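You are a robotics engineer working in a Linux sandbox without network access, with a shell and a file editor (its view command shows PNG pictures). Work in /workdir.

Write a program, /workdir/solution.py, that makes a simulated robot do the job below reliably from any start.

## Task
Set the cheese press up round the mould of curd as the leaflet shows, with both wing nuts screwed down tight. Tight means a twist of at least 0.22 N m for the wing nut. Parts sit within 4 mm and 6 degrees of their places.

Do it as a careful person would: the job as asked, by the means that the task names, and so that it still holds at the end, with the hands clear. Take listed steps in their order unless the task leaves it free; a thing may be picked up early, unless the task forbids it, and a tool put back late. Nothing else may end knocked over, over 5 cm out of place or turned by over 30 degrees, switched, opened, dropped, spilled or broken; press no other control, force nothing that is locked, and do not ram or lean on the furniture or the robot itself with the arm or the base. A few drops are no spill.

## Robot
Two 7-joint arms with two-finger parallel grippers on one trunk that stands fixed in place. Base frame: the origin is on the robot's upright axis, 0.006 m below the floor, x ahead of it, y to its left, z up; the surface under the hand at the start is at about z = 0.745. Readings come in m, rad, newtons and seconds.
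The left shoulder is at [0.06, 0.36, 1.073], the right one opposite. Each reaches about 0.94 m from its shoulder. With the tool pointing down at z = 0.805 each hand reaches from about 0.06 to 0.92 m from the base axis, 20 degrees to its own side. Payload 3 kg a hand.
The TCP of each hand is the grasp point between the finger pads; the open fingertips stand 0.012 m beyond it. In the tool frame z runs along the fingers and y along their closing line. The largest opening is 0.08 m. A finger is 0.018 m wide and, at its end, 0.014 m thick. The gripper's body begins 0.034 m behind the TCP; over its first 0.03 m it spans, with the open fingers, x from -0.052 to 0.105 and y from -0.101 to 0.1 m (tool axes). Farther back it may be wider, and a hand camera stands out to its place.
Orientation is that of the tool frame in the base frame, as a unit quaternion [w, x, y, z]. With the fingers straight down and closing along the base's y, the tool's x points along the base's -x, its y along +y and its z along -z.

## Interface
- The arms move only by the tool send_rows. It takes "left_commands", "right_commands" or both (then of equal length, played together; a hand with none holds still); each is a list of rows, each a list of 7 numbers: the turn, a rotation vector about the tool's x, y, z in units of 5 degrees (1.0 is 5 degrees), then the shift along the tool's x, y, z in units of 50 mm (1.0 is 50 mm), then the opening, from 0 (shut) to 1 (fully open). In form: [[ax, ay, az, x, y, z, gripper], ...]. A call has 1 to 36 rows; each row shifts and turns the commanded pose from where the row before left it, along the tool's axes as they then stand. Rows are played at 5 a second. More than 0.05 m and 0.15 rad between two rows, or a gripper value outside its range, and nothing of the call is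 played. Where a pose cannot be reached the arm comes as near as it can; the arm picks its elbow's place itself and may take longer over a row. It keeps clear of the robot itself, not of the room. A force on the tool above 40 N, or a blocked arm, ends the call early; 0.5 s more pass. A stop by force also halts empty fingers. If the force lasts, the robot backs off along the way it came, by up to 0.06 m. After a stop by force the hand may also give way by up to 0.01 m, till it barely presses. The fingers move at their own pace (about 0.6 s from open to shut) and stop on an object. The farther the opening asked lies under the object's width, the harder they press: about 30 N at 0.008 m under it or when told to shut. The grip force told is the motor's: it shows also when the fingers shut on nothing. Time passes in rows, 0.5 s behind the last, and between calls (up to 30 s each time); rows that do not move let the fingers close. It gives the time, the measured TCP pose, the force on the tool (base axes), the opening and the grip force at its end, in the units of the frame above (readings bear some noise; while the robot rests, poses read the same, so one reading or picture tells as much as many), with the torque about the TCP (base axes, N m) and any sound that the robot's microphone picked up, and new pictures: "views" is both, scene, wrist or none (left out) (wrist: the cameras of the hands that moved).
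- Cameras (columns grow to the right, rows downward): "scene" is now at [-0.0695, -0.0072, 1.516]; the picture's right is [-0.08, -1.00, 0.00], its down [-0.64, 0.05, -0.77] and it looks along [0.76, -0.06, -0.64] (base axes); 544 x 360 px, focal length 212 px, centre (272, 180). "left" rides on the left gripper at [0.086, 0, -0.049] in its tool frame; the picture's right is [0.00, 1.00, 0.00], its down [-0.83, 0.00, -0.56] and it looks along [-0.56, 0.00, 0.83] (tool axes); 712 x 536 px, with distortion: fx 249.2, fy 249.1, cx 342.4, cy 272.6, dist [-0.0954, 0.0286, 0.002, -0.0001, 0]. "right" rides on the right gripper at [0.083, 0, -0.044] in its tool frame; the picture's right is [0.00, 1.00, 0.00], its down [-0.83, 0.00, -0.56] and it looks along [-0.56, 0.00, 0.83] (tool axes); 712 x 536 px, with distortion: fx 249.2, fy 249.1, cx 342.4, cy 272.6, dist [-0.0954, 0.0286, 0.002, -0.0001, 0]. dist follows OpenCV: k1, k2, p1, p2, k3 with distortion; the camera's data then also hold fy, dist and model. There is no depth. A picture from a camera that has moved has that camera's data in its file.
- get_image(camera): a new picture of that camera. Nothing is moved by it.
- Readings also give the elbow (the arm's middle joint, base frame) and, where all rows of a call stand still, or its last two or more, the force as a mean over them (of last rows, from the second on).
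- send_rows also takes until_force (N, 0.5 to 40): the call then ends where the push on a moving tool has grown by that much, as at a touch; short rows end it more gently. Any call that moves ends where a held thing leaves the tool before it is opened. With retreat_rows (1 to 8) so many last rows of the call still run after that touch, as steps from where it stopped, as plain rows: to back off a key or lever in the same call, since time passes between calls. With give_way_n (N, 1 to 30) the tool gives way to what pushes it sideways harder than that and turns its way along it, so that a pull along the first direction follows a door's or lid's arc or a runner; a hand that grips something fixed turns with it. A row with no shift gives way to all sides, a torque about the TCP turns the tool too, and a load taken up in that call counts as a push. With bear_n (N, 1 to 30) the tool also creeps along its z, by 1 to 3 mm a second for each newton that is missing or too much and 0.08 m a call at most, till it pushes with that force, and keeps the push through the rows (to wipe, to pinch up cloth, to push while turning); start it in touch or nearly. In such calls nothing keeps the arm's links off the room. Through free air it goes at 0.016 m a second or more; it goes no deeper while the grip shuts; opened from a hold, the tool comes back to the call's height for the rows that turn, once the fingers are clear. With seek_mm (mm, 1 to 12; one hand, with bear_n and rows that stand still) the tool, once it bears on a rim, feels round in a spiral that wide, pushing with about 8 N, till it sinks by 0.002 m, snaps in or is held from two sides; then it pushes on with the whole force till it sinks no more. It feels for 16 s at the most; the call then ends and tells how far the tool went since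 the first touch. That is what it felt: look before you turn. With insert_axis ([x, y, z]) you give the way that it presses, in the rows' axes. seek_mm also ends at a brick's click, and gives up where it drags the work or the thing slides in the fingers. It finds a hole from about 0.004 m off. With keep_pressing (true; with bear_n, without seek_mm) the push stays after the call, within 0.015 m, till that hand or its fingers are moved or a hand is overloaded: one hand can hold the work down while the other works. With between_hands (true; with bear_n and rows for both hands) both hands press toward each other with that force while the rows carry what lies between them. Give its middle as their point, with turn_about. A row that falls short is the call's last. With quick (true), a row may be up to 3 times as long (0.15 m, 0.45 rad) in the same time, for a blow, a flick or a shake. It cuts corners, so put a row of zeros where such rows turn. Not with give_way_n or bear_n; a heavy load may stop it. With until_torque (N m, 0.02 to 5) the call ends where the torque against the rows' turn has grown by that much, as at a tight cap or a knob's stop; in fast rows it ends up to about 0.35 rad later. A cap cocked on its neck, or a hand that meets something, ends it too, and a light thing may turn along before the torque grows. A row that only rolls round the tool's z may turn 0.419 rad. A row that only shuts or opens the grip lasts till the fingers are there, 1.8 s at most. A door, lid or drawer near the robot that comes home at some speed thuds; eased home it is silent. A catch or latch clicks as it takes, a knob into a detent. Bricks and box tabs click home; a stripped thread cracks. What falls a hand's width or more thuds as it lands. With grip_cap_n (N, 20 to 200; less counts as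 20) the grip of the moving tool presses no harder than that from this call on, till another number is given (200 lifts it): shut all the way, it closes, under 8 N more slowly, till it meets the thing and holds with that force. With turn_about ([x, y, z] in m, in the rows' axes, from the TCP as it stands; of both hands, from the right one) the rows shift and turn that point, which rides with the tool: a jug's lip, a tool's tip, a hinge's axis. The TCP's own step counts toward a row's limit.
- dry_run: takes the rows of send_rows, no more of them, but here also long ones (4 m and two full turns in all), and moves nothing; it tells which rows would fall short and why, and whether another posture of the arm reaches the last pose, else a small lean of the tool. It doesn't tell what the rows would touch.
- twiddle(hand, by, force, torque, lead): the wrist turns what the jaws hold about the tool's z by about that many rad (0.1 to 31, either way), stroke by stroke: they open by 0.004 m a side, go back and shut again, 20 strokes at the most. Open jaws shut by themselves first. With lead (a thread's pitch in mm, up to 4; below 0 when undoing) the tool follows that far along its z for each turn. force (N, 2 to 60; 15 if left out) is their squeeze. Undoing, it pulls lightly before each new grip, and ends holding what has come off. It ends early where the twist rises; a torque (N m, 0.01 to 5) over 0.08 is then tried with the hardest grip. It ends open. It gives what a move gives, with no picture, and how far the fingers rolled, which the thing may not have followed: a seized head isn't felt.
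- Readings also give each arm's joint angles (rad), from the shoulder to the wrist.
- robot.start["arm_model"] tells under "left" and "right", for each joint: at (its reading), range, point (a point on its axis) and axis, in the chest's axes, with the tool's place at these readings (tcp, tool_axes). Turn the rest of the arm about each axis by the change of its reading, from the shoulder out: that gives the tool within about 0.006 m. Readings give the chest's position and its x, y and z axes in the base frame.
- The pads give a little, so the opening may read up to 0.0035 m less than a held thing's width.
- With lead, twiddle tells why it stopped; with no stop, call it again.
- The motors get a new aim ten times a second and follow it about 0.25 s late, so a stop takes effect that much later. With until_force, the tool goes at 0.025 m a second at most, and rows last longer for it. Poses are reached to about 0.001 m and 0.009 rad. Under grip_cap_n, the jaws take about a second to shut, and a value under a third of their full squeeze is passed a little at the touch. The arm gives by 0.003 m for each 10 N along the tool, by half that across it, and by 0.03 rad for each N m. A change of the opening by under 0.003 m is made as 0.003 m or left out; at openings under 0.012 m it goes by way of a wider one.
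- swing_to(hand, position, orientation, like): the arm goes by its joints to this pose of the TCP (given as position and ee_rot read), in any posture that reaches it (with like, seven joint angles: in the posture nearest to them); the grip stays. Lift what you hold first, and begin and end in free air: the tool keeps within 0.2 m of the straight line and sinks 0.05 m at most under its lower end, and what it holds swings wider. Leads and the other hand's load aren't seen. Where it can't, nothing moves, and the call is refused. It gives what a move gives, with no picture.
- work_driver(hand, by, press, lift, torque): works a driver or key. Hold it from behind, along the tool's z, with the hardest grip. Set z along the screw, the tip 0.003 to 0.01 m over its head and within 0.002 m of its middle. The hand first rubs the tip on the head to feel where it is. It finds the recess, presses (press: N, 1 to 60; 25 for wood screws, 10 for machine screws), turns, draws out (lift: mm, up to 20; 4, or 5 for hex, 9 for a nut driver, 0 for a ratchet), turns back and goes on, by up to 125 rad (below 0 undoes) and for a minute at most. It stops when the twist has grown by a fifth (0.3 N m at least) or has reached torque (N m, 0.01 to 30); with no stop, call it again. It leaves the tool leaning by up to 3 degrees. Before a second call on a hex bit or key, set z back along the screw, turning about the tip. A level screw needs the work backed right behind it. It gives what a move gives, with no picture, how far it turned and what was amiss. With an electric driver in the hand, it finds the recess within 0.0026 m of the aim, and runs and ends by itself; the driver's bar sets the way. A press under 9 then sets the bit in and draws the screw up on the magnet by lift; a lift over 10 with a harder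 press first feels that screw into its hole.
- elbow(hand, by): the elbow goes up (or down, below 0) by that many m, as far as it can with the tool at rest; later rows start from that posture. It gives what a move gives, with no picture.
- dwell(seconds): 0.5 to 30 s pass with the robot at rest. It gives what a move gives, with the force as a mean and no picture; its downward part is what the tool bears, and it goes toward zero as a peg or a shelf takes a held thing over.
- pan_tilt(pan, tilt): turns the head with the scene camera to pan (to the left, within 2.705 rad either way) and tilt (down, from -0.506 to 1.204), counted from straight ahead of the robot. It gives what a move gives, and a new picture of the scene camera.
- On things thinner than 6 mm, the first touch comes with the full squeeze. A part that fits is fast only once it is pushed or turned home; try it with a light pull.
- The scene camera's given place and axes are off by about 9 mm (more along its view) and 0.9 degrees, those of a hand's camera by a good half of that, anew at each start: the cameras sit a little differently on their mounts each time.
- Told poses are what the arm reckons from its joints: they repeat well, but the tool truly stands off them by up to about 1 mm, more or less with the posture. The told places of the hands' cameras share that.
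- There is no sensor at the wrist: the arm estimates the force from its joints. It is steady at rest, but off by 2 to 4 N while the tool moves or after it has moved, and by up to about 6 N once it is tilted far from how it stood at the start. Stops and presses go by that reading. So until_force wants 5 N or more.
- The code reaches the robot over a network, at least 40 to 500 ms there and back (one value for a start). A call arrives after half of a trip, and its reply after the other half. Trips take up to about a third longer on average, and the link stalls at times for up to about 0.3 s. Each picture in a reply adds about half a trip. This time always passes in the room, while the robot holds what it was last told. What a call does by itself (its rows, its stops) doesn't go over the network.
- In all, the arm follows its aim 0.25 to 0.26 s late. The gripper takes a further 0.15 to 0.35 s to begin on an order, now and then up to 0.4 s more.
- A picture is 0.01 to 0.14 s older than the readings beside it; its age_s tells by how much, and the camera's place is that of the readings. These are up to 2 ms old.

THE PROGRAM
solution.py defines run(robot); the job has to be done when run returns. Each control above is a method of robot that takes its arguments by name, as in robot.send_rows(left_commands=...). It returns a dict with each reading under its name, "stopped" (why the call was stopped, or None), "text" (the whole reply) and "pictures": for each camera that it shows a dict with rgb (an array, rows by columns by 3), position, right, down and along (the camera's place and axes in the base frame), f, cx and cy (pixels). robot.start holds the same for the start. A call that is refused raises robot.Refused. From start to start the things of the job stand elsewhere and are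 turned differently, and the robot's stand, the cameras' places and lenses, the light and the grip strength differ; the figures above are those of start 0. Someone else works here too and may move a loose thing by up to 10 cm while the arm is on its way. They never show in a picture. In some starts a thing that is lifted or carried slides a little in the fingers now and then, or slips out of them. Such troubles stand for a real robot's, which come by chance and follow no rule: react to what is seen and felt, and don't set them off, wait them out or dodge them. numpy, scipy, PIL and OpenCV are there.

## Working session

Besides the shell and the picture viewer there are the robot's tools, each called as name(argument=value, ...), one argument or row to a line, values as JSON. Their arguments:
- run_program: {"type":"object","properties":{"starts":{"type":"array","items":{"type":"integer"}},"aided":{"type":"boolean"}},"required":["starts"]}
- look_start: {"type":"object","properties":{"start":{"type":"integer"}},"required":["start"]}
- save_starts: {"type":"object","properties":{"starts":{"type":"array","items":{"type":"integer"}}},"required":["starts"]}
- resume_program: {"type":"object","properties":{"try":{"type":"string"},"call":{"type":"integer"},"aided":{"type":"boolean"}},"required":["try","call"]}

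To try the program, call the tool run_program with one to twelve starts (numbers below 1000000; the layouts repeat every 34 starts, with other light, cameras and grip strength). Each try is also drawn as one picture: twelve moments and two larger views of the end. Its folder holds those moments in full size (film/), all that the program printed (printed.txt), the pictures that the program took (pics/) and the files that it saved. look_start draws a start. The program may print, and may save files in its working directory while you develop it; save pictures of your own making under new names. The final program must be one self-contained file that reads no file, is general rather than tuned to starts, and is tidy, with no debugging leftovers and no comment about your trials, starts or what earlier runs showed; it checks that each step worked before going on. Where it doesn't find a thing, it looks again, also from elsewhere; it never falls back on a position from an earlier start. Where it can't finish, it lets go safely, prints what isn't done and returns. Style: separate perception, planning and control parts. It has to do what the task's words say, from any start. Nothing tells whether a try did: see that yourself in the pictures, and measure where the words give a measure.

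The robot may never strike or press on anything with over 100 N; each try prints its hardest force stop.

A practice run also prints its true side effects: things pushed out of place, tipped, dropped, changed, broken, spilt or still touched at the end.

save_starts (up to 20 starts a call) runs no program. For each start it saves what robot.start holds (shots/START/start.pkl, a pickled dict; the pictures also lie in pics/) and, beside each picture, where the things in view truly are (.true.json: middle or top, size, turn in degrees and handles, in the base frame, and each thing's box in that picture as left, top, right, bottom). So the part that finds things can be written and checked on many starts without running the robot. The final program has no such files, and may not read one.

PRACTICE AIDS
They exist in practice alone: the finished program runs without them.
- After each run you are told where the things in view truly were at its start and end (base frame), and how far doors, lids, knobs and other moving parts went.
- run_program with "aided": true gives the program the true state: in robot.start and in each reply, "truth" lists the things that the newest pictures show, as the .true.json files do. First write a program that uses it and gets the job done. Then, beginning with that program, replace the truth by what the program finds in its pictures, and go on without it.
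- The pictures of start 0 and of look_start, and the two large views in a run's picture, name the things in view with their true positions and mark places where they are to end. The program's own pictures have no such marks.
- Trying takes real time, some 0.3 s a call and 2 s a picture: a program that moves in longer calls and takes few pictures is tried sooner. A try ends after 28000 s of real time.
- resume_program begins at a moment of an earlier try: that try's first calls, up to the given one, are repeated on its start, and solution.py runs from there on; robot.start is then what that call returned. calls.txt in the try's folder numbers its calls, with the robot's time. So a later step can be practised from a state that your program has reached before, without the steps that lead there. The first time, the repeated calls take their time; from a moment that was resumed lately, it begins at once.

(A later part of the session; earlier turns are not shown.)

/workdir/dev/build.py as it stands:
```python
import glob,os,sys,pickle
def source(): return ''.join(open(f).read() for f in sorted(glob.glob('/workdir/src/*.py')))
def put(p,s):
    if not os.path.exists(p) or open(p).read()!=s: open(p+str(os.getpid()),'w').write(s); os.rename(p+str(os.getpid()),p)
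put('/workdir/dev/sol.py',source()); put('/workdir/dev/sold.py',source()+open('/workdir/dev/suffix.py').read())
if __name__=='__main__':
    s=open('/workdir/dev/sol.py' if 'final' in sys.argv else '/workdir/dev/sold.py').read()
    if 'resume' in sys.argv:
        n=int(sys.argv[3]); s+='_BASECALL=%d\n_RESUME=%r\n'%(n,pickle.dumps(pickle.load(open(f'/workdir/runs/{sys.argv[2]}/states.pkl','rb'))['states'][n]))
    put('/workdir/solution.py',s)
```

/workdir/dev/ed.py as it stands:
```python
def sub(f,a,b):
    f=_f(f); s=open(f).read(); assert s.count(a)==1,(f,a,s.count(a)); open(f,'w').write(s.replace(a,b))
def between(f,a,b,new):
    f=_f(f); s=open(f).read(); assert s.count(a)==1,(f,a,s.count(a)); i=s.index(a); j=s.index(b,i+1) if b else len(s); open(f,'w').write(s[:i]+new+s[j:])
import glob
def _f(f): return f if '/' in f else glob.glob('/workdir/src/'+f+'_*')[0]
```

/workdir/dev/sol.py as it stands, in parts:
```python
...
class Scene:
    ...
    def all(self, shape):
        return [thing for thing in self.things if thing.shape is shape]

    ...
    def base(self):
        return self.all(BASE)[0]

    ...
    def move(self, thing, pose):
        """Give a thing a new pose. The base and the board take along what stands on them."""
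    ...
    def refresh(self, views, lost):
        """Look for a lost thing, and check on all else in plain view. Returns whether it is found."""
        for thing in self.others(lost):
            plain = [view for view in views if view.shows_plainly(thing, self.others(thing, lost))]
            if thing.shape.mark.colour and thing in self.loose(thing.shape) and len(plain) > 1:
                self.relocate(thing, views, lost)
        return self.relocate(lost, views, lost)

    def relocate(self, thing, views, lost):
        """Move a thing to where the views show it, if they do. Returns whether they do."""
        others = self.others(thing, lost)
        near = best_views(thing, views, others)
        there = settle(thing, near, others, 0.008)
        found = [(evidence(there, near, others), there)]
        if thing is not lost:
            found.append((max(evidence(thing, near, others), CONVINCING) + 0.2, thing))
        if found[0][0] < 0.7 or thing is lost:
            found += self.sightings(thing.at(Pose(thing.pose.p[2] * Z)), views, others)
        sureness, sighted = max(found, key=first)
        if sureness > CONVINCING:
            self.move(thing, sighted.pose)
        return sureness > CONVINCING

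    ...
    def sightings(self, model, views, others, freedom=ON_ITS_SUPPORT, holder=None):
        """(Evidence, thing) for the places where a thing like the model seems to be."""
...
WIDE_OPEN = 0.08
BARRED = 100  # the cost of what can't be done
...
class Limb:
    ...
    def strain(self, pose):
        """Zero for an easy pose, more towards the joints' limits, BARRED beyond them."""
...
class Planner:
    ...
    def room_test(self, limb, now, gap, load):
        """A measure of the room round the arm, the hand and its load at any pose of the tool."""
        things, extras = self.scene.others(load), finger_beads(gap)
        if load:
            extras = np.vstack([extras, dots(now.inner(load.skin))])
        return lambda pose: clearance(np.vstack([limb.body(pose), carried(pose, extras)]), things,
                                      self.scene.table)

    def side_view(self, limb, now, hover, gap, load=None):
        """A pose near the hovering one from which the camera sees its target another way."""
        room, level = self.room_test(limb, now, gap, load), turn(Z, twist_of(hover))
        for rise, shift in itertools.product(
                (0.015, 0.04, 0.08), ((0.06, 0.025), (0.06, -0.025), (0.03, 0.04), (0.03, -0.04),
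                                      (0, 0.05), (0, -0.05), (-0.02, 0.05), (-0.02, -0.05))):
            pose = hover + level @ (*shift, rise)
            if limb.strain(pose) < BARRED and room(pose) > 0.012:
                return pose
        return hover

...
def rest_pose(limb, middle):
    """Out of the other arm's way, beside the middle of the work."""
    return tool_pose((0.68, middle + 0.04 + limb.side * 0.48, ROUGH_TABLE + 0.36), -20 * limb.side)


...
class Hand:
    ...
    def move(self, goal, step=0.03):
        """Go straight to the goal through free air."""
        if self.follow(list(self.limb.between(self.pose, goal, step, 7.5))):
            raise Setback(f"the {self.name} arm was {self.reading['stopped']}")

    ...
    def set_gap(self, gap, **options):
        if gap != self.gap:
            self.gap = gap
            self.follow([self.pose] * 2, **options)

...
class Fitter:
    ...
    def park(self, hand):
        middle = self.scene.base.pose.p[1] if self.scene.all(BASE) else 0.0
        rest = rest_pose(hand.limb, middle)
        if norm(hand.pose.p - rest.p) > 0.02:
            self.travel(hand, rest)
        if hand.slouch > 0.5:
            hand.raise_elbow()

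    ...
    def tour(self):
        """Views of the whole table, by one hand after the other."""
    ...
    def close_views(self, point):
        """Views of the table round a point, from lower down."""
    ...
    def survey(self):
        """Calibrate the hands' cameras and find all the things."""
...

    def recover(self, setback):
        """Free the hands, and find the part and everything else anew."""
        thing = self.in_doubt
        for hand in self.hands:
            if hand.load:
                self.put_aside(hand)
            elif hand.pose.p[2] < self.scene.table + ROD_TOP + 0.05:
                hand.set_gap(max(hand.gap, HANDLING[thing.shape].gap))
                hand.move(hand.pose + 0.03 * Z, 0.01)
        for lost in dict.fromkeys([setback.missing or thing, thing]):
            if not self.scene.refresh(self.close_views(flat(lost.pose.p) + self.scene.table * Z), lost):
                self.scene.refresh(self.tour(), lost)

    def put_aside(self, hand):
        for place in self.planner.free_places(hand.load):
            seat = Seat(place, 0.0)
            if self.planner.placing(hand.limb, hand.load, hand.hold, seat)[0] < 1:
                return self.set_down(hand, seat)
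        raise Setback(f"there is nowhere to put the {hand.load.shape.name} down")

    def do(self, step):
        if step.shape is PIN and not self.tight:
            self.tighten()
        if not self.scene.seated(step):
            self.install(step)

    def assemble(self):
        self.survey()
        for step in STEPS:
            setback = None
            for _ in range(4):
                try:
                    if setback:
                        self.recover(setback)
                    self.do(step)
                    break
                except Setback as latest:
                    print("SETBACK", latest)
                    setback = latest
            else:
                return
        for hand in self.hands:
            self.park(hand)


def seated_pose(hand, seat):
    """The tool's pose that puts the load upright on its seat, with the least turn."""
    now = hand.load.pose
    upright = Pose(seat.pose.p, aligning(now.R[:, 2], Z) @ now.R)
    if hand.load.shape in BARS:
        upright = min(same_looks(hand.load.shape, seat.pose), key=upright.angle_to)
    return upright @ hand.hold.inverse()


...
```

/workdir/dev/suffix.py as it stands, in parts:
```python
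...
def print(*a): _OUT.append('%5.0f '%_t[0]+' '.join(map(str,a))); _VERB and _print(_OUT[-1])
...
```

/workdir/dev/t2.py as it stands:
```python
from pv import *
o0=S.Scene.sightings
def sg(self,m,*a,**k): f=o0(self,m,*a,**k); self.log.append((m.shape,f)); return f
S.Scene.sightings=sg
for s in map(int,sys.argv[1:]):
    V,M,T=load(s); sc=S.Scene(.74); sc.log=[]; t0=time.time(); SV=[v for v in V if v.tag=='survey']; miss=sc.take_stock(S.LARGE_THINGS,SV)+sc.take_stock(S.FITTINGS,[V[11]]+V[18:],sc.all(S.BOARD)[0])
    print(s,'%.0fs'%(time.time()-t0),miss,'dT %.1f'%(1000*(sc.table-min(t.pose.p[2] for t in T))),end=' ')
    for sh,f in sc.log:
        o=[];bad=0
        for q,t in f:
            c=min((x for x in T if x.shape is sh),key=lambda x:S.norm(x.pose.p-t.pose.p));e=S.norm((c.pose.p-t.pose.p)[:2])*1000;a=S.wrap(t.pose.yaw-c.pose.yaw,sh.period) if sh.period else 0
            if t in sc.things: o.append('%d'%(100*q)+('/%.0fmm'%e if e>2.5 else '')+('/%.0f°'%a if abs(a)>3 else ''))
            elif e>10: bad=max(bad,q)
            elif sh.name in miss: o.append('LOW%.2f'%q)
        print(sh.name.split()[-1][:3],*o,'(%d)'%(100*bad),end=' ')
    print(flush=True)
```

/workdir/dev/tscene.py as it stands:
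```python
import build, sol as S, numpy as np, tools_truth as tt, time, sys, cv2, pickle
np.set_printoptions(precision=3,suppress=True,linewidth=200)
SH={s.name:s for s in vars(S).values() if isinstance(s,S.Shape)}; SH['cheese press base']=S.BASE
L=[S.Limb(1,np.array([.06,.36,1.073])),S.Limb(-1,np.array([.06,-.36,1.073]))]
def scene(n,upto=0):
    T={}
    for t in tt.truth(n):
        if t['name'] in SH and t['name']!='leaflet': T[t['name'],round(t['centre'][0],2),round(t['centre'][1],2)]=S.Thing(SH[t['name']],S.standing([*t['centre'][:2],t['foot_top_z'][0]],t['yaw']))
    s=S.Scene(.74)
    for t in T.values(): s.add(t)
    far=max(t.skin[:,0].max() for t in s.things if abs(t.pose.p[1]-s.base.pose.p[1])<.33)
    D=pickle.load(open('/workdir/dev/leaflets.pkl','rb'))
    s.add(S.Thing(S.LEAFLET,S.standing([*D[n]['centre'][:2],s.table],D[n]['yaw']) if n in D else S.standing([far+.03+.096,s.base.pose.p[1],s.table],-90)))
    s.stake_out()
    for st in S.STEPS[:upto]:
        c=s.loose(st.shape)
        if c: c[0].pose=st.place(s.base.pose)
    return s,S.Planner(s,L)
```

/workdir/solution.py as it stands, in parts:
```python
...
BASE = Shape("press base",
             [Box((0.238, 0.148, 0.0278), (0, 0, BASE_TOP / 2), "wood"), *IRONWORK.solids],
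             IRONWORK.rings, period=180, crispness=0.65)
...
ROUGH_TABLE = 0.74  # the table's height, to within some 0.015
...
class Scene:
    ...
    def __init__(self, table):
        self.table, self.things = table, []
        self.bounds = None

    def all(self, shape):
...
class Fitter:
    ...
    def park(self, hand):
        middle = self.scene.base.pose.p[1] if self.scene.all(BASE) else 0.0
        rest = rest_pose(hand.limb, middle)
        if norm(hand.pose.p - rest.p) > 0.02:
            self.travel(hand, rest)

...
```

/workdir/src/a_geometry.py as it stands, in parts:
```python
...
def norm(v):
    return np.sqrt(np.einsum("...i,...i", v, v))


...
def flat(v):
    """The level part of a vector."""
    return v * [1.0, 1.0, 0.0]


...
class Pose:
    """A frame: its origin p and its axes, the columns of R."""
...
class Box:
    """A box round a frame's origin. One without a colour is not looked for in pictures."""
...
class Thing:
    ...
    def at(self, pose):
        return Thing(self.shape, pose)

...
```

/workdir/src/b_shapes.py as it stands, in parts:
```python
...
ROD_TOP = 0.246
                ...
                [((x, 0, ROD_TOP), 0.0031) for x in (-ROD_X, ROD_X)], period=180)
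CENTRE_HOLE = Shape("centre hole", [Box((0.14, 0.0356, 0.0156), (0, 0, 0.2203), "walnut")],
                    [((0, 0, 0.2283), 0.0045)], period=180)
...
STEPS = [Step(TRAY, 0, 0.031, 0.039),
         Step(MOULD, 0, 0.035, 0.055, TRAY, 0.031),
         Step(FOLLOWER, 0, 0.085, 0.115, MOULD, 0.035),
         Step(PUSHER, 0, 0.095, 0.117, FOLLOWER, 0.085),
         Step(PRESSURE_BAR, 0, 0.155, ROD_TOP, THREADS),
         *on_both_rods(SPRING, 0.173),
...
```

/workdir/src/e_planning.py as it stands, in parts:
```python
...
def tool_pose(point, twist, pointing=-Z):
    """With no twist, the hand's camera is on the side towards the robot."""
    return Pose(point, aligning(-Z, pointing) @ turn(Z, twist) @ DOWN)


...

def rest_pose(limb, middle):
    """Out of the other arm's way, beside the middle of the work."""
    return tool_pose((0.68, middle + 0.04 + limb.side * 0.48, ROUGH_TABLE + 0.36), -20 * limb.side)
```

View /tmp/m.png

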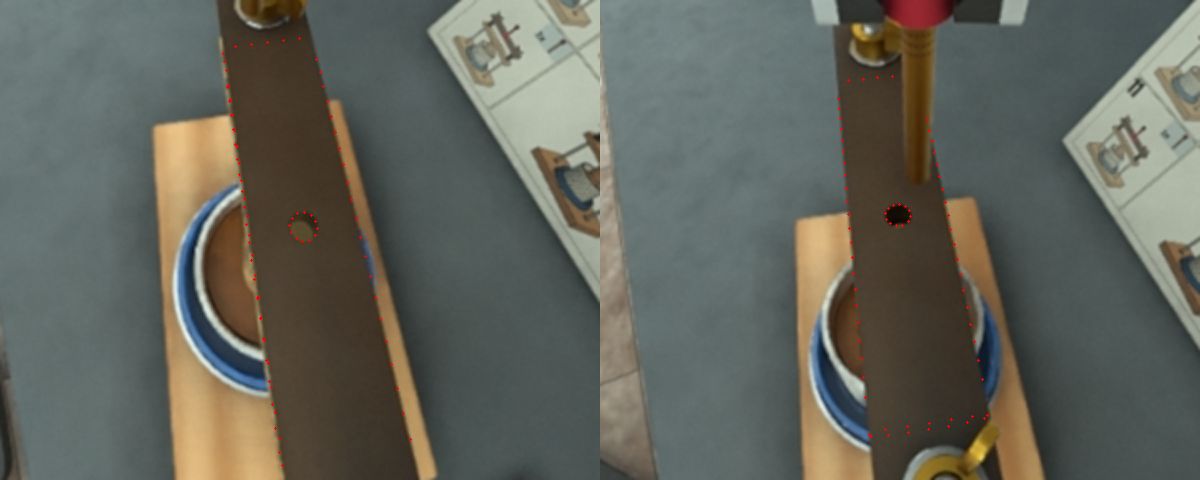

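```bash
cd /workdir/dev && python - <<'E'
from ed import *
sub('b','Box((0.14, 0.0356, 0.0156)','Box((0.12, 0.0356, 0.0156)')
sub('d','''            found += self.sightings(thing.at(Pose(thing.pose.p[2] * Z)), views, others)
''','''            found += [(sureness, sighted) for sureness, sighted
                      in self.sightings(thing.at(Pose(thing.pose.p[2] * Z)), views, others)
                      if thing is lost or norm(sighted.pose.p - thing.pose.p) < 0.12]
''')
between('f','''    def recover(self, setback):''','''    def put_aside(''','''    def free_hands(self):
        """Put down what the hands hold, and lift them clear of everything."""
        for hand in self.hands:
            if hand.load:
                self.put_aside(hand)
            hand.set_gap(hand.gap or min(hand.width + 0.012, WIDE_OPEN))
            hand.move(self.planner.way_up(hand.limb, hand.pose, hand.width), 0.012)

    def recover(self, setback):
        """Free the hands, and find the part and everything else anew."""
        self.free_hands()
        views = self.tour()
        for lost in dict.fromkeys([setback.missing or self.in_doubt, self.in_doubt]):
            self.scene.refresh(views, lost)
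            self.scene.refresh(self.close_views(flat(lost.pose.p) + self.scene.table * Z), lost)

''')
between('f','''    def assemble(self):''','''

def seated_pose''','''    def persevere(self, step):
        """Do a step, with a new look round after each setback."""
        setback = None
        for _ in range(6):
            try:
                if setback:
                    print(f"Looking again: {setback}.")
                    self.recover(setback)
                return self.do(step)
            except Setback as latest:
                setback = latest
        raise setback

    def assemble(self):
        self.survey()
        for step in STEPS:
            self.persevere(step)
        for hand in self.hands:
            self.park(hand)
''')
sub('e','''    def side_view(''','''    def way_up(self, limb, pose, gap):
        """The highest pose, up to well over the rods, to which an empty hand can rise straight."""
        room = self.room_test(limb, pose, gap, None)
        while pose.p[2] < self.scene.table + ROD_TOP + 0.07:
            higher = pose + 0.02 * Z
            if limb.strain(higher) >= BARRED or room(higher) < min(room(pose), 0.004) - 0.002:
                break
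            pose = higher
        return pose

    def side_view(''')
E
python build.py && cat > resttest.py <<'E'
from tscene import *
for n in range(34):
    sc,P=scene(n,12); o=[]
    for l in L:
        r=S.rest_pose(l,sc.base.pose.p[1]); o+=['%.1f %.0f'%(l.strain(r),1000*P.room_test(l,r,.08,None)(r))]
    print(n,'%.2f'%sc.base.pose.p[1],*o,end=' | ')
E
python resttest.py; (timeout 550 python t2.py 0 1 2 3 | tail -12 | cut -c1-220)
```

```text
0 -0.10 0.0 30 0.0 30 | 1 0.02 0.0 30 0.0 30 | 2 -0.01 0.0 30 0.0 30 | 3 -0.03 0.0 30 0.0 30 | 4 0.03 0.0 30 0.0 30 | 5 -0.02 0.0 30 0.0 30 | 6 0.01 0.0 30 0.0 30 | 7 -0.06 0.0 30 0.0 30 | 8 -0.07 0.0 30 0.0 30 | 9 0.01 0.0 30 0.0 30 | 10 0.07 0.0 30 0.0 30 | 11 -0.04 0.0 30 0.0 30 | 12 0.00 0.0 30 0.0 30 | 13 -0.01 0.0 30 0.0 30 | 14 0.08 0.0 30 0.0 30 | 15 0.04 0.0 30 0.0 30 | 16 0.08 0.0 30 0.0 30 | 17 -0.06 0.0 30 0.0 30 | 18 -0.04 0.0 30 0.0 30 | 19 0.00 0.0 30 0.0 30 | 20 -0.07 0.0 30 0.0 30 | 21 -0.01 0.0 30 0.0 30 | 22 -0.11 0.0 30 0.0 30 | 23 0.00 0.0 30 0.0 30 | 24 -0.07 0.0 30 0.0 30 | 25 -0.06 0.0 30 0.0 30 | 26 0.04 0.0 30 0.0 30 | 27 0.10 0.0 30 0.0 30 | 28 -0.03 0.0 30 0.0 30 | 29 0.11 0.0 30 0.0 30 | 30 -0.04 0.0 30 0.0 30 | 31 0.01 0.0 30 0.0 30 | 32 0.05 0.0 30 0.0 30 | 33 0.05 0.0 30 0.0 30 | 0 22s [] dT 0.4 bas 103 (33) lea 113 (55) boa 109 (61) tra 112 (10) mou 105/3mm (24) bar 99 (54) bar 105 (39) dis 95 (36) blo 107 (42) pin 91 (7) spr 112 109 (0) was 116 114 (9) nut 104 101 (11) 
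1 21s [] dT 0.2 bas 98 (23) lea 96/4mm (54) boa 99 (53) tra 110 (11) mou 99 (19) bar 109 (32) bar 105 (27) dis 90 (30) blo 95 (16) pin 104 (8) spr 118 113 (0) was 115 115 (11) nut 96 80 (5) 
2 21s [] dT 0.0 bas 97 (23) lea 109/3mm (58) boa 103 (54) tra 111 (30) mou 85/5mm (11) bar 101 (35) bar 106 (34) dis 97 (33) blo 103 (16) pin 102 (7) spr 111 105 (0) was 117 117 (15) nut 93 74 (58) 
3 21s [] dT -0.3 bas 101 (34) lea 104 (44) boa 104 (23) tra 110 (22) mou 109 (15) bar 104 (47) bar 105 (42) dis 91 (40) blo 104 (28) pin 77 (4) spr 113 110 (0) was 118 114 (16) nut 99 94 (22) 
```

```bash
cd /workdir/dev && cat > /tmp/f.py <<'E'
from tscene import *
o=[]
for n in range(34):
    sc,P=scene(n,0); f=sc.all(S.FENCE)[0].pose.p[1]; o.append('%d: %.2f %.2f'%(n,sc.base.pose.p[1],f))
print(' | '.join(o))
E
cp /tmp/f.py tmpf.py; python tmpf.py; cat plantest.py
```

```text
0: -0.10 -0.75 | 1: 0.02 -0.63 | 2: -0.01 -0.62 | 3: -0.03 -0.69 | 4: 0.03 -0.63 | 5: -0.02 -0.67 | 6: 0.01 -0.62 | 7: -0.06 -0.76 | 8: -0.07 -0.68 | 9: 0.01 -0.62 | 10: 0.07 -0.58 | 11: -0.04 -0.67 | 12: 0.00 -0.65 | 13: -0.01 -0.65 | 14: 0.08 -0.59 | 15: 0.04 -0.58 | 16: 0.08 -0.60 | 17: -0.06 -0.71 | 18: -0.04 -0.70 | 19: 0.00 -0.63 | 20: -0.07 -0.77 | 21: -0.01 -0.66 | 22: -0.11 -0.75 | 23: 0.00 -0.68 | 24: -0.07 -0.72 | 25: -0.06 -0.74 | 26: 0.04 -0.63 | 27: 0.10 -0.55 | 28: -0.03 -0.69 | 29: 0.11 -0.59 | 30: -0.04 -0.72 | 31: 0.01 -0.64 | 32: 0.05 -0.61 | 33: 0.05 -0.60
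from tscene import *
for n in map(int,sys.argv[1:]):
    o=[]
    for up in (4,7):
        sc,P=scene(n%100,up); st=S.STEPS[up]; t=sc.all(st.shape)[0]; seat=S.Seat(st.place(sc.base.pose),st.entry-st.level); tr=P.transfer(t,seat); msg=''
        while (tr is None or tr.cost>4.5) and len(msg)<200:
            t0=time.time(); d=P.shift(t,seat); p0=t.pose
            if not d: msg+='[NODRAG]';break
            if isinstance(d,S.Drag):
                room=min(S.clearance(d.limb.body(p@d.press),sc.others(d.bar),sc.table) for p in d.track); d.bar.pose=d.track[-1]
                msg+='[%s a%d room%d lean%d'%('RL'[d.limb.side>0],100*d.press.p[0],1000*room,180-d.press.tilt)
            else:
                msg+='[relay %s room%d lean%d'%('RL'[d.limb.side>0],1000*S.clearance(d.limb.body(d.grasp.on(t)),sc.others(t),sc.table),d.grasp.lean); t.pose=d.seat.pose
            msg+=' %d,%d,%d %.0fs]'%(*(100*(t.pose.p-p0.p)[:2]).round(),round(t.pose.yaw-p0.yaw),time.time()-t0);tr=P.transfer(t,seat)
        o.append(msg+('%s%d c%.1f'%('RL'[tr.limb.side>0],tr.grasp.lean,tr.cost) if tr else 'NONE'))
    print(n,' || '.join(o),flush=True)
```

```bash
cd /workdir/dev && python - <<'E'
from ed import *
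between('e','''

def rest_pose(''',None,'''

''')
sub('e','''    def way_up(''','''    def rest_pose(self, limb):
        """High up at the arm's own side of the work, out of the other arm's way."""
        aside = max(limb.side * 0.52, self.scene.bounds[0][1] + 0.02)
        return tool_pose((0.68, aside, ROUGH_TABLE + 0.36), -20 * limb.side)

    def way_up(''')
sub('d','        self.bounds = None\n','        self.bounds = np.array([(0.5, -0.44, table), (1.0, 0.44, table)])\n')
sub('f','''        middle = self.scene.base.pose.p[1] if self.scene.all(BASE) else 0.0
        rest = rest_pose(hand.limb, middle)
''','''        rest = self.planner.rest_pose(hand.limb)
''')
E
sed -i 's/r=S.rest_pose(l,sc.base.pose.p\[1\])/r=P.rest_pose(l)/' resttest.py; python resttest.py | tr '|' '\n' | grep -v '0.0 30 0.0 30'; tail -c 300 ../src/e_planning.py; python build.py; python -c "import ast;ast.parse(open('/workdir/solution.py').read())"
```

```text
 
pose((x, limb.side * y, ROUGH_TABLE + z) + shift, limb.side * twist)
            for x, y, z, twist in ((0.60, 0.36, 0.34, 0), (0.75, 0.32, 0.33, 20),
                                   (0.70, 0.24, 0.33, -110), (0.72, 0.12, 0.33, -25),
                                   (0.63, 0.04, 0.34, -70))]
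```

run_program(
  starts=[1,3,5,6,7,8,9,10,11,12,13,14],
  aided=true,
)

```text
start 1: the program ran to its end; ended at 256 s after 169 calls; force stops 0; side effects: none; picture: runs/021_start1/film.png
truly, at the start (base frame, m): cheese press base middle [0.669, 0.023, 0.871], turned -76.0 degrees; whey tray middle [0.631, 0.247, 0.76], turned -102.0 degrees; cheese mould middle [0.808, 0.27, 0.788], turned -90.0 degrees; follower disc middle [0.683, 0.437, 0.764], turned -89.0 degrees; pusher block middle [0.577, 0.417, 0.778], turned -91.0 degrees; pressure bar middle [0.828, 0.055, 0.757], turned -71.0 degrees; gauge pin middle [0.763, -0.327, 0.797], turned -78.0 degrees; press spring middle [0.734, -0.191, 0.776], turned -78.0 degrees; press spring middle [0.749, -0.259, 0.776], turned -78.0 degrees; top bar middle [0.907, -0.233, 0.756], turned -97.0 degrees; steel washer middle [0.666, -0.205, 0.768], turned -78.0 degrees; steel washer middle [0.68, -0.274, 0.768], turned -78.0 degrees; wing nut middle [0.602, -0.219, 0.767], turned -78.0 degrees; wing nut middle [0.617, -0.287, 0.767], turned -78.0 degrees; fittings board middle [0.684, -0.268, 0.765], turned -78.0 degrees
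truly, at the end (base frame, m): cheese press base middle [0.669, 0.023, 0.871], turned -76.0 degrees; whey tray middle [0.668, 0.023, 0.791], turned -117.0 degrees; cheese mould middle [0.668, 0.023, 0.823], turned -75.0 degrees; follower disc middle [0.668, 0.024, 0.849], turned -165.0 degrees; pusher block middle [0.668, 0.025, 0.873], turned -78.0 degrees; pressure bar middle [0.828, 0.055, 0.757], turned -71.0 degrees; gauge pin middle [0.763, -0.327, 0.797], turned -78.0 degrees; press spring middle [0.734, -0.191, 0.776], turned -78.0 degrees; press spring middle [0.749, -0.259, 0.776], turned -78.0 degrees; top bar middle [0.907, -0.233, 0.756], turned -97.0 degrees; steel washer middle [0.666, -0.205, 0.768], turned -78.0 degrees; steel washer middle [0.68, -0.274, 0.768], turned -78.0 degrees; wing nut middle [0.602, -0.219, 0.767], turned -78.0 degrees; wing nut middle [0.617, -0.287, 0.767], turned -78.0 degrees; fittings board middle [0.684, -0.268, 0.765], turned -78.0 degrees; leaflet middle [1.061, 0.139, 0.881], turned -98.0 degrees

start 3: the program ran to its end; ended at 305 s after 183 calls; force stops 0; side effects: none; picture: runs/021_start3/film.png
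truly, at the start (base frame, m): cheese press base middle [0.713, -0.025, 0.864], turned -94.0 degrees; whey tray middle [0.621, 0.195, 0.753], turned -91.0 degrees; cheese mould middle [0.795, 0.181, 0.781], turned -91.0 degrees; follower disc middle [0.821, 0.3, 0.757], turned -94.0 degrees; pusher block middle [0.645, 0.303, 0.771], turned -55.0 degrees; pressure bar middle [0.84, -0.059, 0.75], turned -100.0 degrees; gauge pin middle [0.68, -0.372, 0.79], turned -103.0 degrees; press spring middle [0.712, -0.236, 0.769], turned -103.0 degrees; press spring middle [0.696, -0.304, 0.769], turned -103.0 degrees; top bar middle [0.851, -0.341, 0.749], turned -100.0 degrees; steel washer middle [0.644, -0.22, 0.76], turned -103.0 degrees; steel washer middle [0.628, -0.288, 0.76], turned -103.0 degrees; wing nut middle [0.58, -0.205, 0.76], turned -103.0 degrees; wing nut middle [0.565, -0.273, 0.76], turned -103.0 degrees; fittings board middle [0.634, -0.284, 0.758], turned -103.0 degrees
truly, at the end (base frame, m): cheese press base middle [0.713, -0.025, 0.864], turned -94.0 degrees; whey tray middle [0.712, -0.025, 0.784], turned -94.0 degrees; cheese mould middle [0.711, -0.024, 0.816], turned -95.0 degrees; follower disc middle [0.711, -0.024, 0.842], turned -113.0 degrees; pusher block middle [0.711, -0.024, 0.866], turned -60.0 degrees; pressure bar middle [0.84, -0.059, 0.75], turned -100.0 degrees; gauge pin middle [0.68, -0.372, 0.79], turned -103.0 degrees; press spring middle [0.712, -0.236, 0.769], turned -103.0 degrees; press spring middle [0.696, -0.304, 0.769], turned -103.0 degrees; top bar middle [0.851, -0.341, 0.749], turned -100.0 degrees; steel washer middle [0.644, -0.22, 0.76], turned -103.0 degrees; steel washer middle [0.628, -0.288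, 0.76], turned -103.0 degrees; wing nut middle [0.58, -0.205, 0.76], turned -103.0 degrees; wing nut middle [0.565, -0.273, 0.76], turned -103.0 degrees; fittings board middle [0.634, -0.284, 0.758], turned -103.0 degrees; leaflet middle [1.057, -0.099, 0.873], turned -83.0 degrees

start 5: the program ran to its end; ended at 531 s after 318 calls; force stops 0; side effects: none; picture: runs/021_start5/film.png
truly, at the start (base frame, m): cheese press base middle [0.688, -0.016, 0.857], turned -85.0 degrees; whey tray middle [0.665, 0.208, 0.746], turned -100.0 degrees; cheese mould middle [0.878, 0.162, 0.774], turned -76.0 degrees; follower disc middle [0.713, 0.382, 0.75], turned -89.0 degrees; pusher block middle [0.623, 0.377, 0.764], turned -67.0 degrees; pressure bar middle [0.857, -0.056, 0.743], turned -87.0 degrees; gauge pin middle [0.743, -0.383, 0.783], turned -98.0 degrees; press spring middle [0.762, -0.244, 0.762], turned -98.0 degrees; press spring middle [0.753, -0.313, 0.762], turned -98.0 degrees; top bar middle [0.857, -0.317, 0.742], turned -94.0 degrees; steel washer middle [0.693, -0.235, 0.753], turned -98.0 degrees; steel washer middle [0.683, -0.304, 0.753], turned -98.0 degrees; wing nut middle [0.628, -0.226, 0.753], turned -98.0 degrees; wing nut middle [0.619, -0.295, 0.753], turned -98.0 degrees; fittings board middle [0.689, -0.3, 0.751], turned -98.0 degrees
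truly, at the end (base frame, m): cheese press base middle [0.688, -0.016, 0.857], turned -85.0 degrees; whey tray middle [0.687, -0.016, 0.777], turned -125.0 degrees; cheese mould middle [0.687, -0.016, 0.809], turned -26.0 degrees; follower disc middle [0.688, -0.015, 0.835], turned -113.0 degrees; pusher block middle [0.623, 0.376, 0.764], turned -63.0 degrees; pressure bar middle [0.857, -0.056, 0.743], turned -87.0 degrees; gauge pin middle [0.743, -0.383, 0.783], turned -98.0 degrees; press spring middle [0.762, -0.244, 0.762], turned -98.0 degrees; press spring middle [0.753, -0.313, 0.762], turned -98.0 degrees; top bar middle [0.857, -0.317, 0.742], turned -94.0 degrees; steel washer middle [0.693, -0.235, 0.753], turned -98.0 degrees; steel washer middle [0.683, -0.304, 0.753], turned -98.0 degrees; wing nut middle [0.628, -0.226, 0.753], turned -98.0 degrees; wing nut middle [0.619, -0.295, 0.753], turned -98.0 degrees; fittings board middle [0.689, -0.3, 0.751], turned -98.0 degrees

start 6: the program ran to its end; ended at 245 s after 143 calls; force stops 0; side effects: none; picture: runs/021_start6/film.png
truly, at the start (base frame, m): cheese press base middle [0.648, 0.007, 0.867], turned -106.0 degrees; whey tray middle [0.647, 0.24, 0.756], turned -107.0 degrees; cheese mould middle [0.859, 0.201, 0.784], turned -80.0 degrees; follower disc middle [0.833, 0.324, 0.76], turned -112.0 degrees; pusher block middle [0.713, 0.367, 0.774], turned -92.0 degrees; pressure bar middle [0.796, 0.006, 0.753], turned -91.0 degrees; gauge pin middle [0.755, -0.324, 0.793], turned -81.0 degrees; press spring middle [0.733, -0.185, 0.772], turned -81.0 degrees; press spring middle [0.744, -0.254, 0.772], turned -81.0 degrees; top bar middle [0.836, -0.266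, 0.752], turned -90.0 degrees; steel washer middle [0.664, -0.196, 0.764], turned -81.0 degrees; steel washer middle [0.675, -0.265, 0.764], turned -81.0 degrees; wing nut middle [0.6, -0.206, 0.763], turned -81.0 degrees; wing nut middle [0.611, -0.275, 0.763], turned -81.0 degrees; fittings board middle [0.679, -0.259, 0.761], turned -81.0 degrees
truly, at the end (base frame, m): cheese press base middle [0.648, 0.007, 0.867], turned -106.0 degrees; whey tray middle [0.648, 0.006, 0.787], turned -154.0 degrees; cheese mould middle [0.648, 0.007, 0.819], turned -36.0 degrees; follower disc middle [0.647, 0.007, 0.845], turned -143.0 degrees; pusher block middle [0.648, 0.007, 0.869], turned -108.0 degrees; pressure bar middle [0.796, 0.006, 0.753], turned -91.0 degrees; gauge pin middle [0.755, -0.324, 0.793], turned -81.0 degrees; press spring middle [0.733, -0.185, 0.772], turned -81.0 degrees; press spring middle [0.744, -0.254, 0.772], turned -81.0 degrees; top bar middle [0.836, -0.266, 0.752], turned -90.0 degrees; steel washer middle [0.664, -0.196, 0.764], turned -81.0 degrees; steel washer middle [0.675, -0.265, 0.764], turned -81.0 degrees; wing nut middle [0.6, -0.206, 0.763], turned -81.0 degrees; wing nut middle [0.611, -0.275, 0.763], turned -81.0 degrees; fittings board middle [0.679, -0.259, 0.761], turned -81.0 degrees; leaflet middle [1.031, -0.098, 0.877], turned -106.0 degrees

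start 7: the program ran to its end; ended at 247 s after 145 calls; force stops 0; side effects: none; picture: runs/021_start7/film.png
truly, at the start (base frame, m): cheese press base middle [0.672, -0.058, 0.862], turned -107.0 degrees; whey tray middle [0.682, 0.167, 0.752], turned -94.0 degrees; cheese mould middle [0.857, 0.128, 0.78], turned -101.0 degrees; follower disc middle [0.747, 0.326, 0.755], turned -118.0 degrees; pusher block middle [0.613, 0.315, 0.769], turned -108.0 degrees; pressure bar middle [0.877, -0.092, 0.748], turned -91.0 degrees; gauge pin middle [0.665, -0.486, 0.788], turned -115.0 degrees; press spring middle [0.725, -0.36, 0.767], turned -115.0 degrees; press spring middle [0.695, -0.423, 0.767], turned -115.0 degrees; top bar middle [0.858, -0.343, 0.747], turned -112.0 degrees; steel washer middle [0.662, -0.33, 0.759], turned -115.0 degrees; steel washer middle [0.632, -0.393, 0.759], turned -115.0 degrees; wing nut middle [0.603, -0.302, 0.758], turned -115.0 degrees; wing nut middle [0.573, -0.365, 0.758], turned -115.0 degrees; fittings board middle [0.638, -0.391, 0.756], turned -115.0 degrees
truly, at the end (base frame, m): cheese press base middle [0.672, -0.058, 0.862], turned -107.0 degrees; whey tray middle [0.671, -0.058, 0.782], turned -111.0 degrees; cheese mould middle [0.671, -0.058, 0.814], turned -61.0 degrees; follower disc middle [0.671, -0.059, 0.84], turned -150.0 degrees; pusher block middle [0.671, -0.059, 0.864], turned -126.0 degrees; pressure bar middle [0.877, -0.092, 0.748], turned -91.0 degrees; gauge pin middle [0.665, -0.486, 0.788], turned -115.0 degrees; press spring middle [0.725, -0.36, 0.767], turned -115.0 degrees; press spring middle [0.695, -0.423, 0.767], turned -115.0 degrees; top bar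 middle [0.858, -0.343, 0.747], turned -112.0 degrees; steel washer middle [0.662, -0.33, 0.759], turned -115.0 degrees; steel washer middle [0.632, -0.393, 0.759], turned -115.0 degrees; wing nut middle [0.603, -0.302, 0.758], turned -115.0 degrees; wing nut middle [0.573, -0.365, 0.758], turned -115.0 degrees; fittings board middle [0.638, -0.391, 0.756], turned -115.0 degrees; leaflet middle [1.08, 0.009, 0.872], turned -91.0 degrees

start 8: the program ran to its end; ended at 224 s after 145 calls; force stops 0; side effects: none; picture: runs/021_start8/film.png
truly, at the start (base frame, m): cheese press base middle [0.7, -0.066, 0.856], turned -102.0 degrees; whey tray middle [0.68, 0.176, 0.745], turned -97.0 degrees; cheese mould middle [0.824, 0.149, 0.773], turned -88.0 degrees; follower disc middle [0.824, 0.358, 0.749], turned -129.0 degrees; pusher block middle [0.62, 0.297, 0.763], turned -98.0 degrees; pressure bar middle [0.84, -0.044, 0.742], turned -92.0 degrees; gauge pin middle [0.733, -0.415, 0.782], turned -97.0 degrees; press spring middle [0.749, -0.276, 0.761], turned -97.0 degrees; press spring middle [0.741, -0.345, 0.761], turned -97.0 degrees; top bar middle [0.914, -0.329, 0.741], turned -83.0 degrees; steel washer middle [0.68, -0.268, 0.752], turned -97.0 degrees; steel washer middle [0.672, -0.337, 0.752], turned -97.0 degrees; wing nut middle [0.615, -0.26, 0.752], turned -97.0 degrees; wing nut middle [0.607, -0.33, 0.752], turned -97.0 degrees; fittings board middle [0.677, -0.333, 0.75], turned -97.0 degrees
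truly, at the end (base frame, m): cheese press base middle [0.7, -0.066, 0.856], turned -102.0 degrees; whey tray middle [0.699, -0.065, 0.776], turned -123.0 degrees; cheese mould middle [0.698, -0.064, 0.808], turned -84.0 degrees; follower disc middle [0.698, -0.065, 0.834], turned -156.0 degrees; pusher block middle [0.698, -0.064, 0.858], turned -111.0 degrees; pressure bar middle [0.84, -0.044, 0.742], turned -92.0 degrees; gauge pin middle [0.733, -0.415, 0.782], turned -97.0 degrees; press spring middle [0.749, -0.276, 0.761], turned -97.0 degrees; press spring middle [0.741, -0.345, 0.761], turned -97.0 degrees; top bar middle [0.914, -0.329, 0.741], turned -83.0 degrees; steel washer middle [0.68, -0.268, 0.752], turned -97.0 degrees; steel washer middle [0.672, -0.337, 0.752], turned -97.0 degrees; wing nut middle [0.615, -0.26, 0.752], turned -97.0 degrees; wing nut middle [0.607, -0.33, 0.752], turned -97.0 degrees; fittings board middle [0.677, -0.333, 0.75], turned -97.0 degrees; leaflet middle [1.115, -0.066, 0.865], turned -86.0 degrees

start 9: the program ran to its end; ended at 213 s after 141 calls; force stops 0; side effects: none; picture: runs/021_start9/film.png
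truly, at the start (base frame, m): cheese press base middle [0.693, 0.01, 0.853], turned -82.0 degrees; whey tray middle [0.577, 0.273, 0.742], turned -90.0 degrees; cheese mould middle [0.746, 0.264, 0.77], turned -70.0 degrees; follower disc middle [0.762, 0.441, 0.746], turned -72.0 degrees; pusher block middle [0.598, 0.423, 0.76], turned -74.0 degrees; pressure bar middle [0.83, 0.04, 0.739], turned -84.0 degrees; gauge pin middle [0.764, -0.317, 0.779], turned -75.0 degrees; press spring middle [0.728, -0.182, 0.758], turned -75.0 degrees; press spring middle [0.746, -0.25, 0.758], turned -75.0 degrees; top bar middle [0.865, -0.23, 0.738], turned -80.0 degrees; steel washer middle [0.66, -0.2, 0.75], turned -75.0 degrees; steel washer middle [0.679, -0.268, 0.75], turned -75.0 degrees; wing nut middle [0.598, -0.217, 0.749], turned -75.0 degrees; wing nut middle [0.616, -0.285, 0.749], turned -75.0 degrees; fittings board middle [0.682, -0.262, 0.747], turned -75.0 degrees
truly, at the end (base frame, m): cheese press base middle [0.693, 0.01, 0.853], turned -82.0 degrees; whey tray middle [0.692, 0.01, 0.773], turned -112.0 degrees; cheese mould middle [0.691, 0.009, 0.805], turned -76.0 degrees; follower disc middle [0.691, 0.009, 0.831], turned -79.0 degrees; pusher block middle [0.691, 0.008, 0.855], turned -66.0 degrees; pressure bar middle [0.83, 0.04, 0.739], turned -84.0 degrees; gauge pin middle [0.764, -0.317, 0.779], turned -75.0 degrees; press spring middle [0.728, -0.182, 0.758], turned -75.0 degrees; press spring middle [0.746, -0.25, 0.758], turned -75.0 degrees; top bar middle [0.865, -0.23, 0.738], turned -80.0 degrees; steel washer middle [0.66, -0.2, 0.75], turned -75.0 degrees; steel washer middle [0.679, -0.268, 0.75], turned -75.0 degrees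; wing nut middle [0.598, -0.217, 0.749], turned -75.0 degrees; wing nut middle [0.616, -0.285, 0.749], turned -75.0 degrees; fittings board middle [0.682, -0.262, 0.747], turned -75.0 degrees; leaflet middle [1.013, 0.014, 0.863], turned -82.0 degrees

start 10: the program ran to its end; ended at 270 s after 175 calls; force stops 0; side effects: none; picture: runs/021_start10/film.png
truly, at the start (base frame, m): cheese press base middle [0.713, 0.066, 0.872], turned -79.0 degrees; whey tray middle [0.597, 0.29, 0.761], turned -96.0 degrees; cheese mould middle [0.753, 0.287, 0.789], turned -81.0 degrees; follower disc middle [0.773, 0.421, 0.765], turned -64.0 degrees; pusher block middle [0.673, 0.473, 0.779], turned -51.0 degrees; pressure bar middle [0.876, 0.051, 0.758], turned -85.0 degrees; gauge pin middle [0.797, -0.291, 0.798], turned -84.0 degrees; press spring middle [0.782, -0.152, 0.777], turned -84.0 degrees; press spring middle [0.79, -0.222, 0.777], turned -84.0 degrees; top bar middle [0.892, -0.232, 0.757], turned -92.0 degrees; steel washer middle [0.713, -0.16, 0.768], turned -84.0 degrees; steel washer middle [0.72, -0.229, 0.768], turned -84.0 degrees; wing nut middle [0.648, -0.167, 0.768], turned -84.0 degrees; wing nut middle [0.655, -0.236, 0.768], turned -84.0 degrees; fittings board middle [0.724, -0.224, 0.766], turned -84.0 degrees
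truly, at the end (base frame, m): cheese press base middle [0.713, 0.066, 0.872], turned -79.0 degrees; whey tray middle [0.712, 0.066, 0.792], turned -115.0 degrees; cheese mould middle [0.711, 0.066, 0.824], turned -71.0 degrees; follower disc middle [0.711, 0.065, 0.85], turned -53.0 degrees; pusher block middle [0.71, 0.066, 0.874], turned -55.0 degrees; pressure bar middle [0.876, 0.051, 0.758], turned -85.0 degrees; gauge pin middle [0.797, -0.291, 0.798], turned -84.0 degrees; press spring middle [0.782, -0.152, 0.777], turned -84.0 degrees; press spring middle [0.79, -0.222, 0.777], turned -84.0 degrees; top bar middle [0.892, -0.232, 0.757], turned -92.0 degrees; steel washer middle [0.713, -0.16, 0.768], turned -84.0 degrees; steel washer middle [0.72, -0.229, 0.768], turned -84.0 degrees; wing nut middle [0.648, -0.167, 0.768], turned -84.0 degrees; wing nut middle [0.655, -0.236, 0.768], turned -84.0 degrees; fittings board middle [0.724, -0.224, 0.766], turned -84.0 degrees; leaflet middle [1.071, 0.209, 0.881], turned -92.0 degrees

start 11: the program ran to its end; ended at 217 s after 141 calls; force stops 0; side effects: none; picture: runs/021_start11/film.png
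truly, at the start (base frame, m): cheese press base middle [0.673, -0.038, 0.868], turned -73.0 degrees; whey tray middle [0.671, 0.216, 0.757], turned -94.0 degrees; cheese mould middle [0.861, 0.223, 0.785], turned -111.0 degrees; follower disc middle [0.772, 0.375, 0.761], turned -86.0 degrees; pusher block middle [0.593, 0.363, 0.775], turned -68.0 degrees; pressure bar middle [0.86, 0.012, 0.754], turned -98.0 degrees; gauge pin middle [0.717, -0.4, 0.794], turned -99.0 degrees; press spring middle [0.739, -0.262, 0.773], turned -99.0 degrees; press spring middle [0.728, -0.331, 0.773], turned -99.0 degrees; top bar middle [0.908, -0.245, 0.753], turned -95.0 degrees; steel washer middle [0.67, -0.251, 0.765], turned -99.0 degrees; steel washer middle [0.659, -0.32, 0.765], turned -99.0 degrees; wing nut middle [0.605, -0.241, 0.764], turned -99.0 degrees; wing nut middle [0.594, -0.31, 0.764], turned -99.0 degrees; fittings board middle [0.664, -0.316, 0.762], turned -99.0 degrees
truly, at the end (base frame, m): cheese press base middle [0.673, -0.038, 0.868], turned -73.0 degrees; whey tray middle [0.672, -0.038, 0.788], turned -110.0 degrees; cheese mould middle [0.671, -0.038, 0.82], turned -109.0 degrees; follower disc middle [0.672, -0.039, 0.846], turned -144.0 degrees; pusher block middle [0.671, -0.04, 0.87], turned -142.0 degrees; pressure bar middle [0.86, 0.012, 0.754], turned -98.0 degrees; gauge pin middle [0.717, -0.4, 0.794], turned -99.0 degrees; press spring middle [0.739, -0.262, 0.773], turned -99.0 degrees; press spring middle [0.728, -0.331, 0.773], turned -99.0 degrees; top bar middle [0.908, -0.245, 0.753], turned -95.0 degrees; steel washer middle [0.67, -0.251, 0.765], turned -99.0 degrees; steel washer middle [0.659, -0.32, 0.765], turned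 -99.0 degrees; wing nut middle [0.605, -0.241, 0.764], turned -99.0 degrees; wing nut middle [0.594, -0.31, 0.764], turned -99.0 degrees; fittings board middle [0.664, -0.316, 0.762], turned -99.0 degrees; leaflet middle [1.084, 0.075, 0.878], turned -82.0 degrees

start 12: the program ran to its end; ended at 274 s after 141 calls; force stops 0; side effects: none; picture: runs/021_start12/film.png
truly, at the start (base frame, m): cheese press base middle [0.718, 0.004, 0.869], turned -89.0 degrees; whey tray middle [0.625, 0.232, 0.758], turned -95.0 degrees; cheese mould middle [0.801, 0.23, 0.786], turned -103.0 degrees; follower disc middle [0.757, 0.41, 0.762], turned -89.0 degrees; pusher block middle [0.582, 0.364, 0.776], turned -91.0 degrees; pressure bar middle [0.842, -0.006, 0.755], turned -92.0 degrees; gauge pin middle [0.761, -0.337, 0.795], turned -71.0 degrees; press spring middle [0.716, -0.205, 0.774], turned -71.0 degrees; press spring middle [0.738, -0.271, 0.774], turned -71.0 degrees; top bar middle [0.862, -0.28, 0.754], turned -77.0 degrees; steel washer middle [0.65, -0.227, 0.765], turned -71.0 degrees; steel washer middle [0.672, -0.294, 0.765], turned -71.0 degrees; wing nut middle [0.588, -0.248, 0.765], turned -71.0 degrees; wing nut middle [0.61, -0.315, 0.765], turned -71.0 degrees; fittings board middle [0.675, -0.287, 0.763], turned -71.0 degrees
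truly, at the end (base frame, m): cheese press base middle [0.718, 0.004, 0.869], turned -89.0 degrees; whey tray middle [0.717, 0.005, 0.789], turned -125.0 degrees; cheese mould middle [0.716, 0.005, 0.821], turned -102.0 degrees; follower disc middle [0.716, 0.006, 0.847], turned -103.0 degrees; pusher block middle [0.715, 0.006, 0.871], turned -91.0 degrees; pressure bar middle [0.842, -0.006, 0.755], turned -92.0 degrees; gauge pin middle [0.761, -0.337, 0.795], turned -71.0 degrees; press spring middle [0.716, -0.205, 0.774], turned -71.0 degrees; press spring middle [0.738, -0.271, 0.774], turned -71.0 degrees; top bar middle [0.862, -0.28, 0.754], turned -77.0 degrees; steel washer middle [0.65, -0.227, 0.765], turned -71.0 degrees; steel washer middle [0.672, -0.294, 0.765], turned -71.0 degrees; wing nut middle [0.588, -0.248, 0.765], turned -71.0 degrees; wing nut middle [0.61, -0.315, 0.765], turned -71.0 degrees; leaflet middle [1.015, 0.12, 0.878], turned -77.0 degrees; fittings board middle [0.675, -0.287, 0.763], turned -71.0 degrees

start 13: the program ran to its end; ended at 484 s after 280 calls; force stops 0; side effects: none; picture: runs/021_start13/film.png
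truly, at the start (base frame, m): cheese press base middle [0.686, -0.006, 0.867], turned -73.0 degrees; whey tray middle [0.641, 0.228, 0.756], turned -65.0 degrees; cheese mould middle [0.8, 0.22, 0.784], turned -95.0 degrees; follower disc middle [0.814, 0.369, 0.76], turned -120.0 degrees; pusher block middle [0.692, 0.425, 0.774], turned -94.0 degrees; pressure bar middle [0.862, 0.03, 0.753], turned -100.0 degrees; gauge pin middle [0.756, -0.375, 0.793], turned -85.0 degrees; press spring middle [0.744, -0.236, 0.772], turned -85.0 degrees; press spring middle [0.75, -0.305, 0.772], turned -85.0 degrees; top bar middle [0.844, -0.251, 0.752], turned -85.0 degrees; steel washer middle [0.675, -0.242, 0.763], turned -85.0 degrees; steel washer middle [0.681, -0.312, 0.763], turned -85.0 degrees; wing nut middle [0.61, -0.247, 0.763], turned -85.0 degrees; wing nut middle [0.616, -0.317, 0.763], turned -85.0 degrees; fittings board middle [0.685, -0.306, 0.761], turned -85.0 degrees
truly, at the end (base frame, m): cheese press base middle [0.686, -0.006, 0.867], turned -73.0 degrees; whey tray middle [0.685, -0.006, 0.787], turned -77.0 degrees; cheese mould middle [0.684, -0.005, 0.819], turned -47.0 degrees; follower disc middle [0.813, 0.366, 0.76], turned -126.0 degrees; pusher block middle [0.692, 0.425, 0.774], turned -94.0 degrees; pressure bar middle [0.862, 0.03, 0.753], turned -100.0 degrees; gauge pin middle [0.756, -0.375, 0.793], turned -85.0 degrees; press spring middle [0.744, -0.236, 0.772], turned -85.0 degrees; press spring middle [0.75, -0.305, 0.772], turned -85.0 degrees; top bar middle [0.844, -0.251, 0.752], turned -85.0 degrees; steel washer middle [0.675, -0.242, 0.763], turned -85.0 degrees; steel washer middle [0.681, -0.312, 0.763],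 turned -85.0 degrees; wing nut middle [0.61, -0.247, 0.763], turned -85.0 degrees; wing nut middle [0.616, -0.317, 0.763], turned -85.0 degrees; fittings board middle [0.685, -0.306, 0.761], turned -85.0 degrees

start 14: the program ran to its end; ended at 215 s after 143 calls; force stops 0; side effects: none; picture: runs/021_start14/film.png
truly, at the start (base frame, m): cheese press base middle [0.663, 0.079, 0.859], turned -103.0 degrees; whey tray middle [0.576, 0.289, 0.748], turned -85.0 degrees; cheese mould middle [0.736, 0.301, 0.776], turned -79.0 degrees; follower disc middle [0.784, 0.48, 0.752], turned -111.0 degrees; pusher block middle [0.646, 0.426, 0.766], turned -94.0 degrees; pressure bar middle [0.841, 0.127, 0.745], turned -85.0 degrees; gauge pin middle [0.793, -0.287, 0.785], turned -75.0 degrees; press spring middle [0.757, -0.152, 0.764], turned -75.0 degrees; press spring middle [0.775, -0.219, 0.764], turned -75.0 degrees; top bar middle [0.858, -0.156, 0.744], turned -84.0 degrees; steel washer middle [0.69, -0.169, 0.755], turned -75.0 degrees; steel washer middle [0.708, -0.237, 0.755], turned -75.0 degrees; wing nut middle [0.627, -0.186, 0.755], turned -75.0 degrees; wing nut middle [0.645, -0.254, 0.755], turned -75.0 degrees; fittings board middle [0.711, -0.231, 0.753], turned -75.0 degrees
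truly, at the end (base frame, m): cheese press base middle [0.663, 0.079, 0.859], turned -103.0 degrees; whey tray middle [0.663, 0.079, 0.779], turned -128.0 degrees; cheese mould middle [0.662, 0.08, 0.811], turned -109.0 degrees; follower disc middle [0.661, 0.081, 0.837], turned -154.0 degrees; pusher block middle [0.661, 0.081, 0.861], turned -108.0 degrees; pressure bar middle [0.841, 0.127, 0.745], turned -85.0 degrees; gauge pin middle [0.793, -0.287, 0.785], turned -75.0 degrees; press spring middle [0.757, -0.152, 0.764], turned -75.0 degrees; press spring middle [0.775, -0.219, 0.764], turned -75.0 degrees; top bar middle [0.858, -0.156, 0.744], turned -84.0 degrees; steel washer middle [0.69, -0.169, 0.755], turned -75.0 degrees; steel washer middle [0.708, -0.237, 0.755], turned -75.0 degrees; wing nut middle [0.627, -0.186, 0.755], turned -75.0 degrees; wing nut middle [0.645, -0.254, 0.755], turned -75.0 degrees; fittings board middle [0.711, -0.231, 0.753], turned -75.0 degrees; leaflet middle [1.093, 0.021, 0.868], turned -89.0 degrees
```

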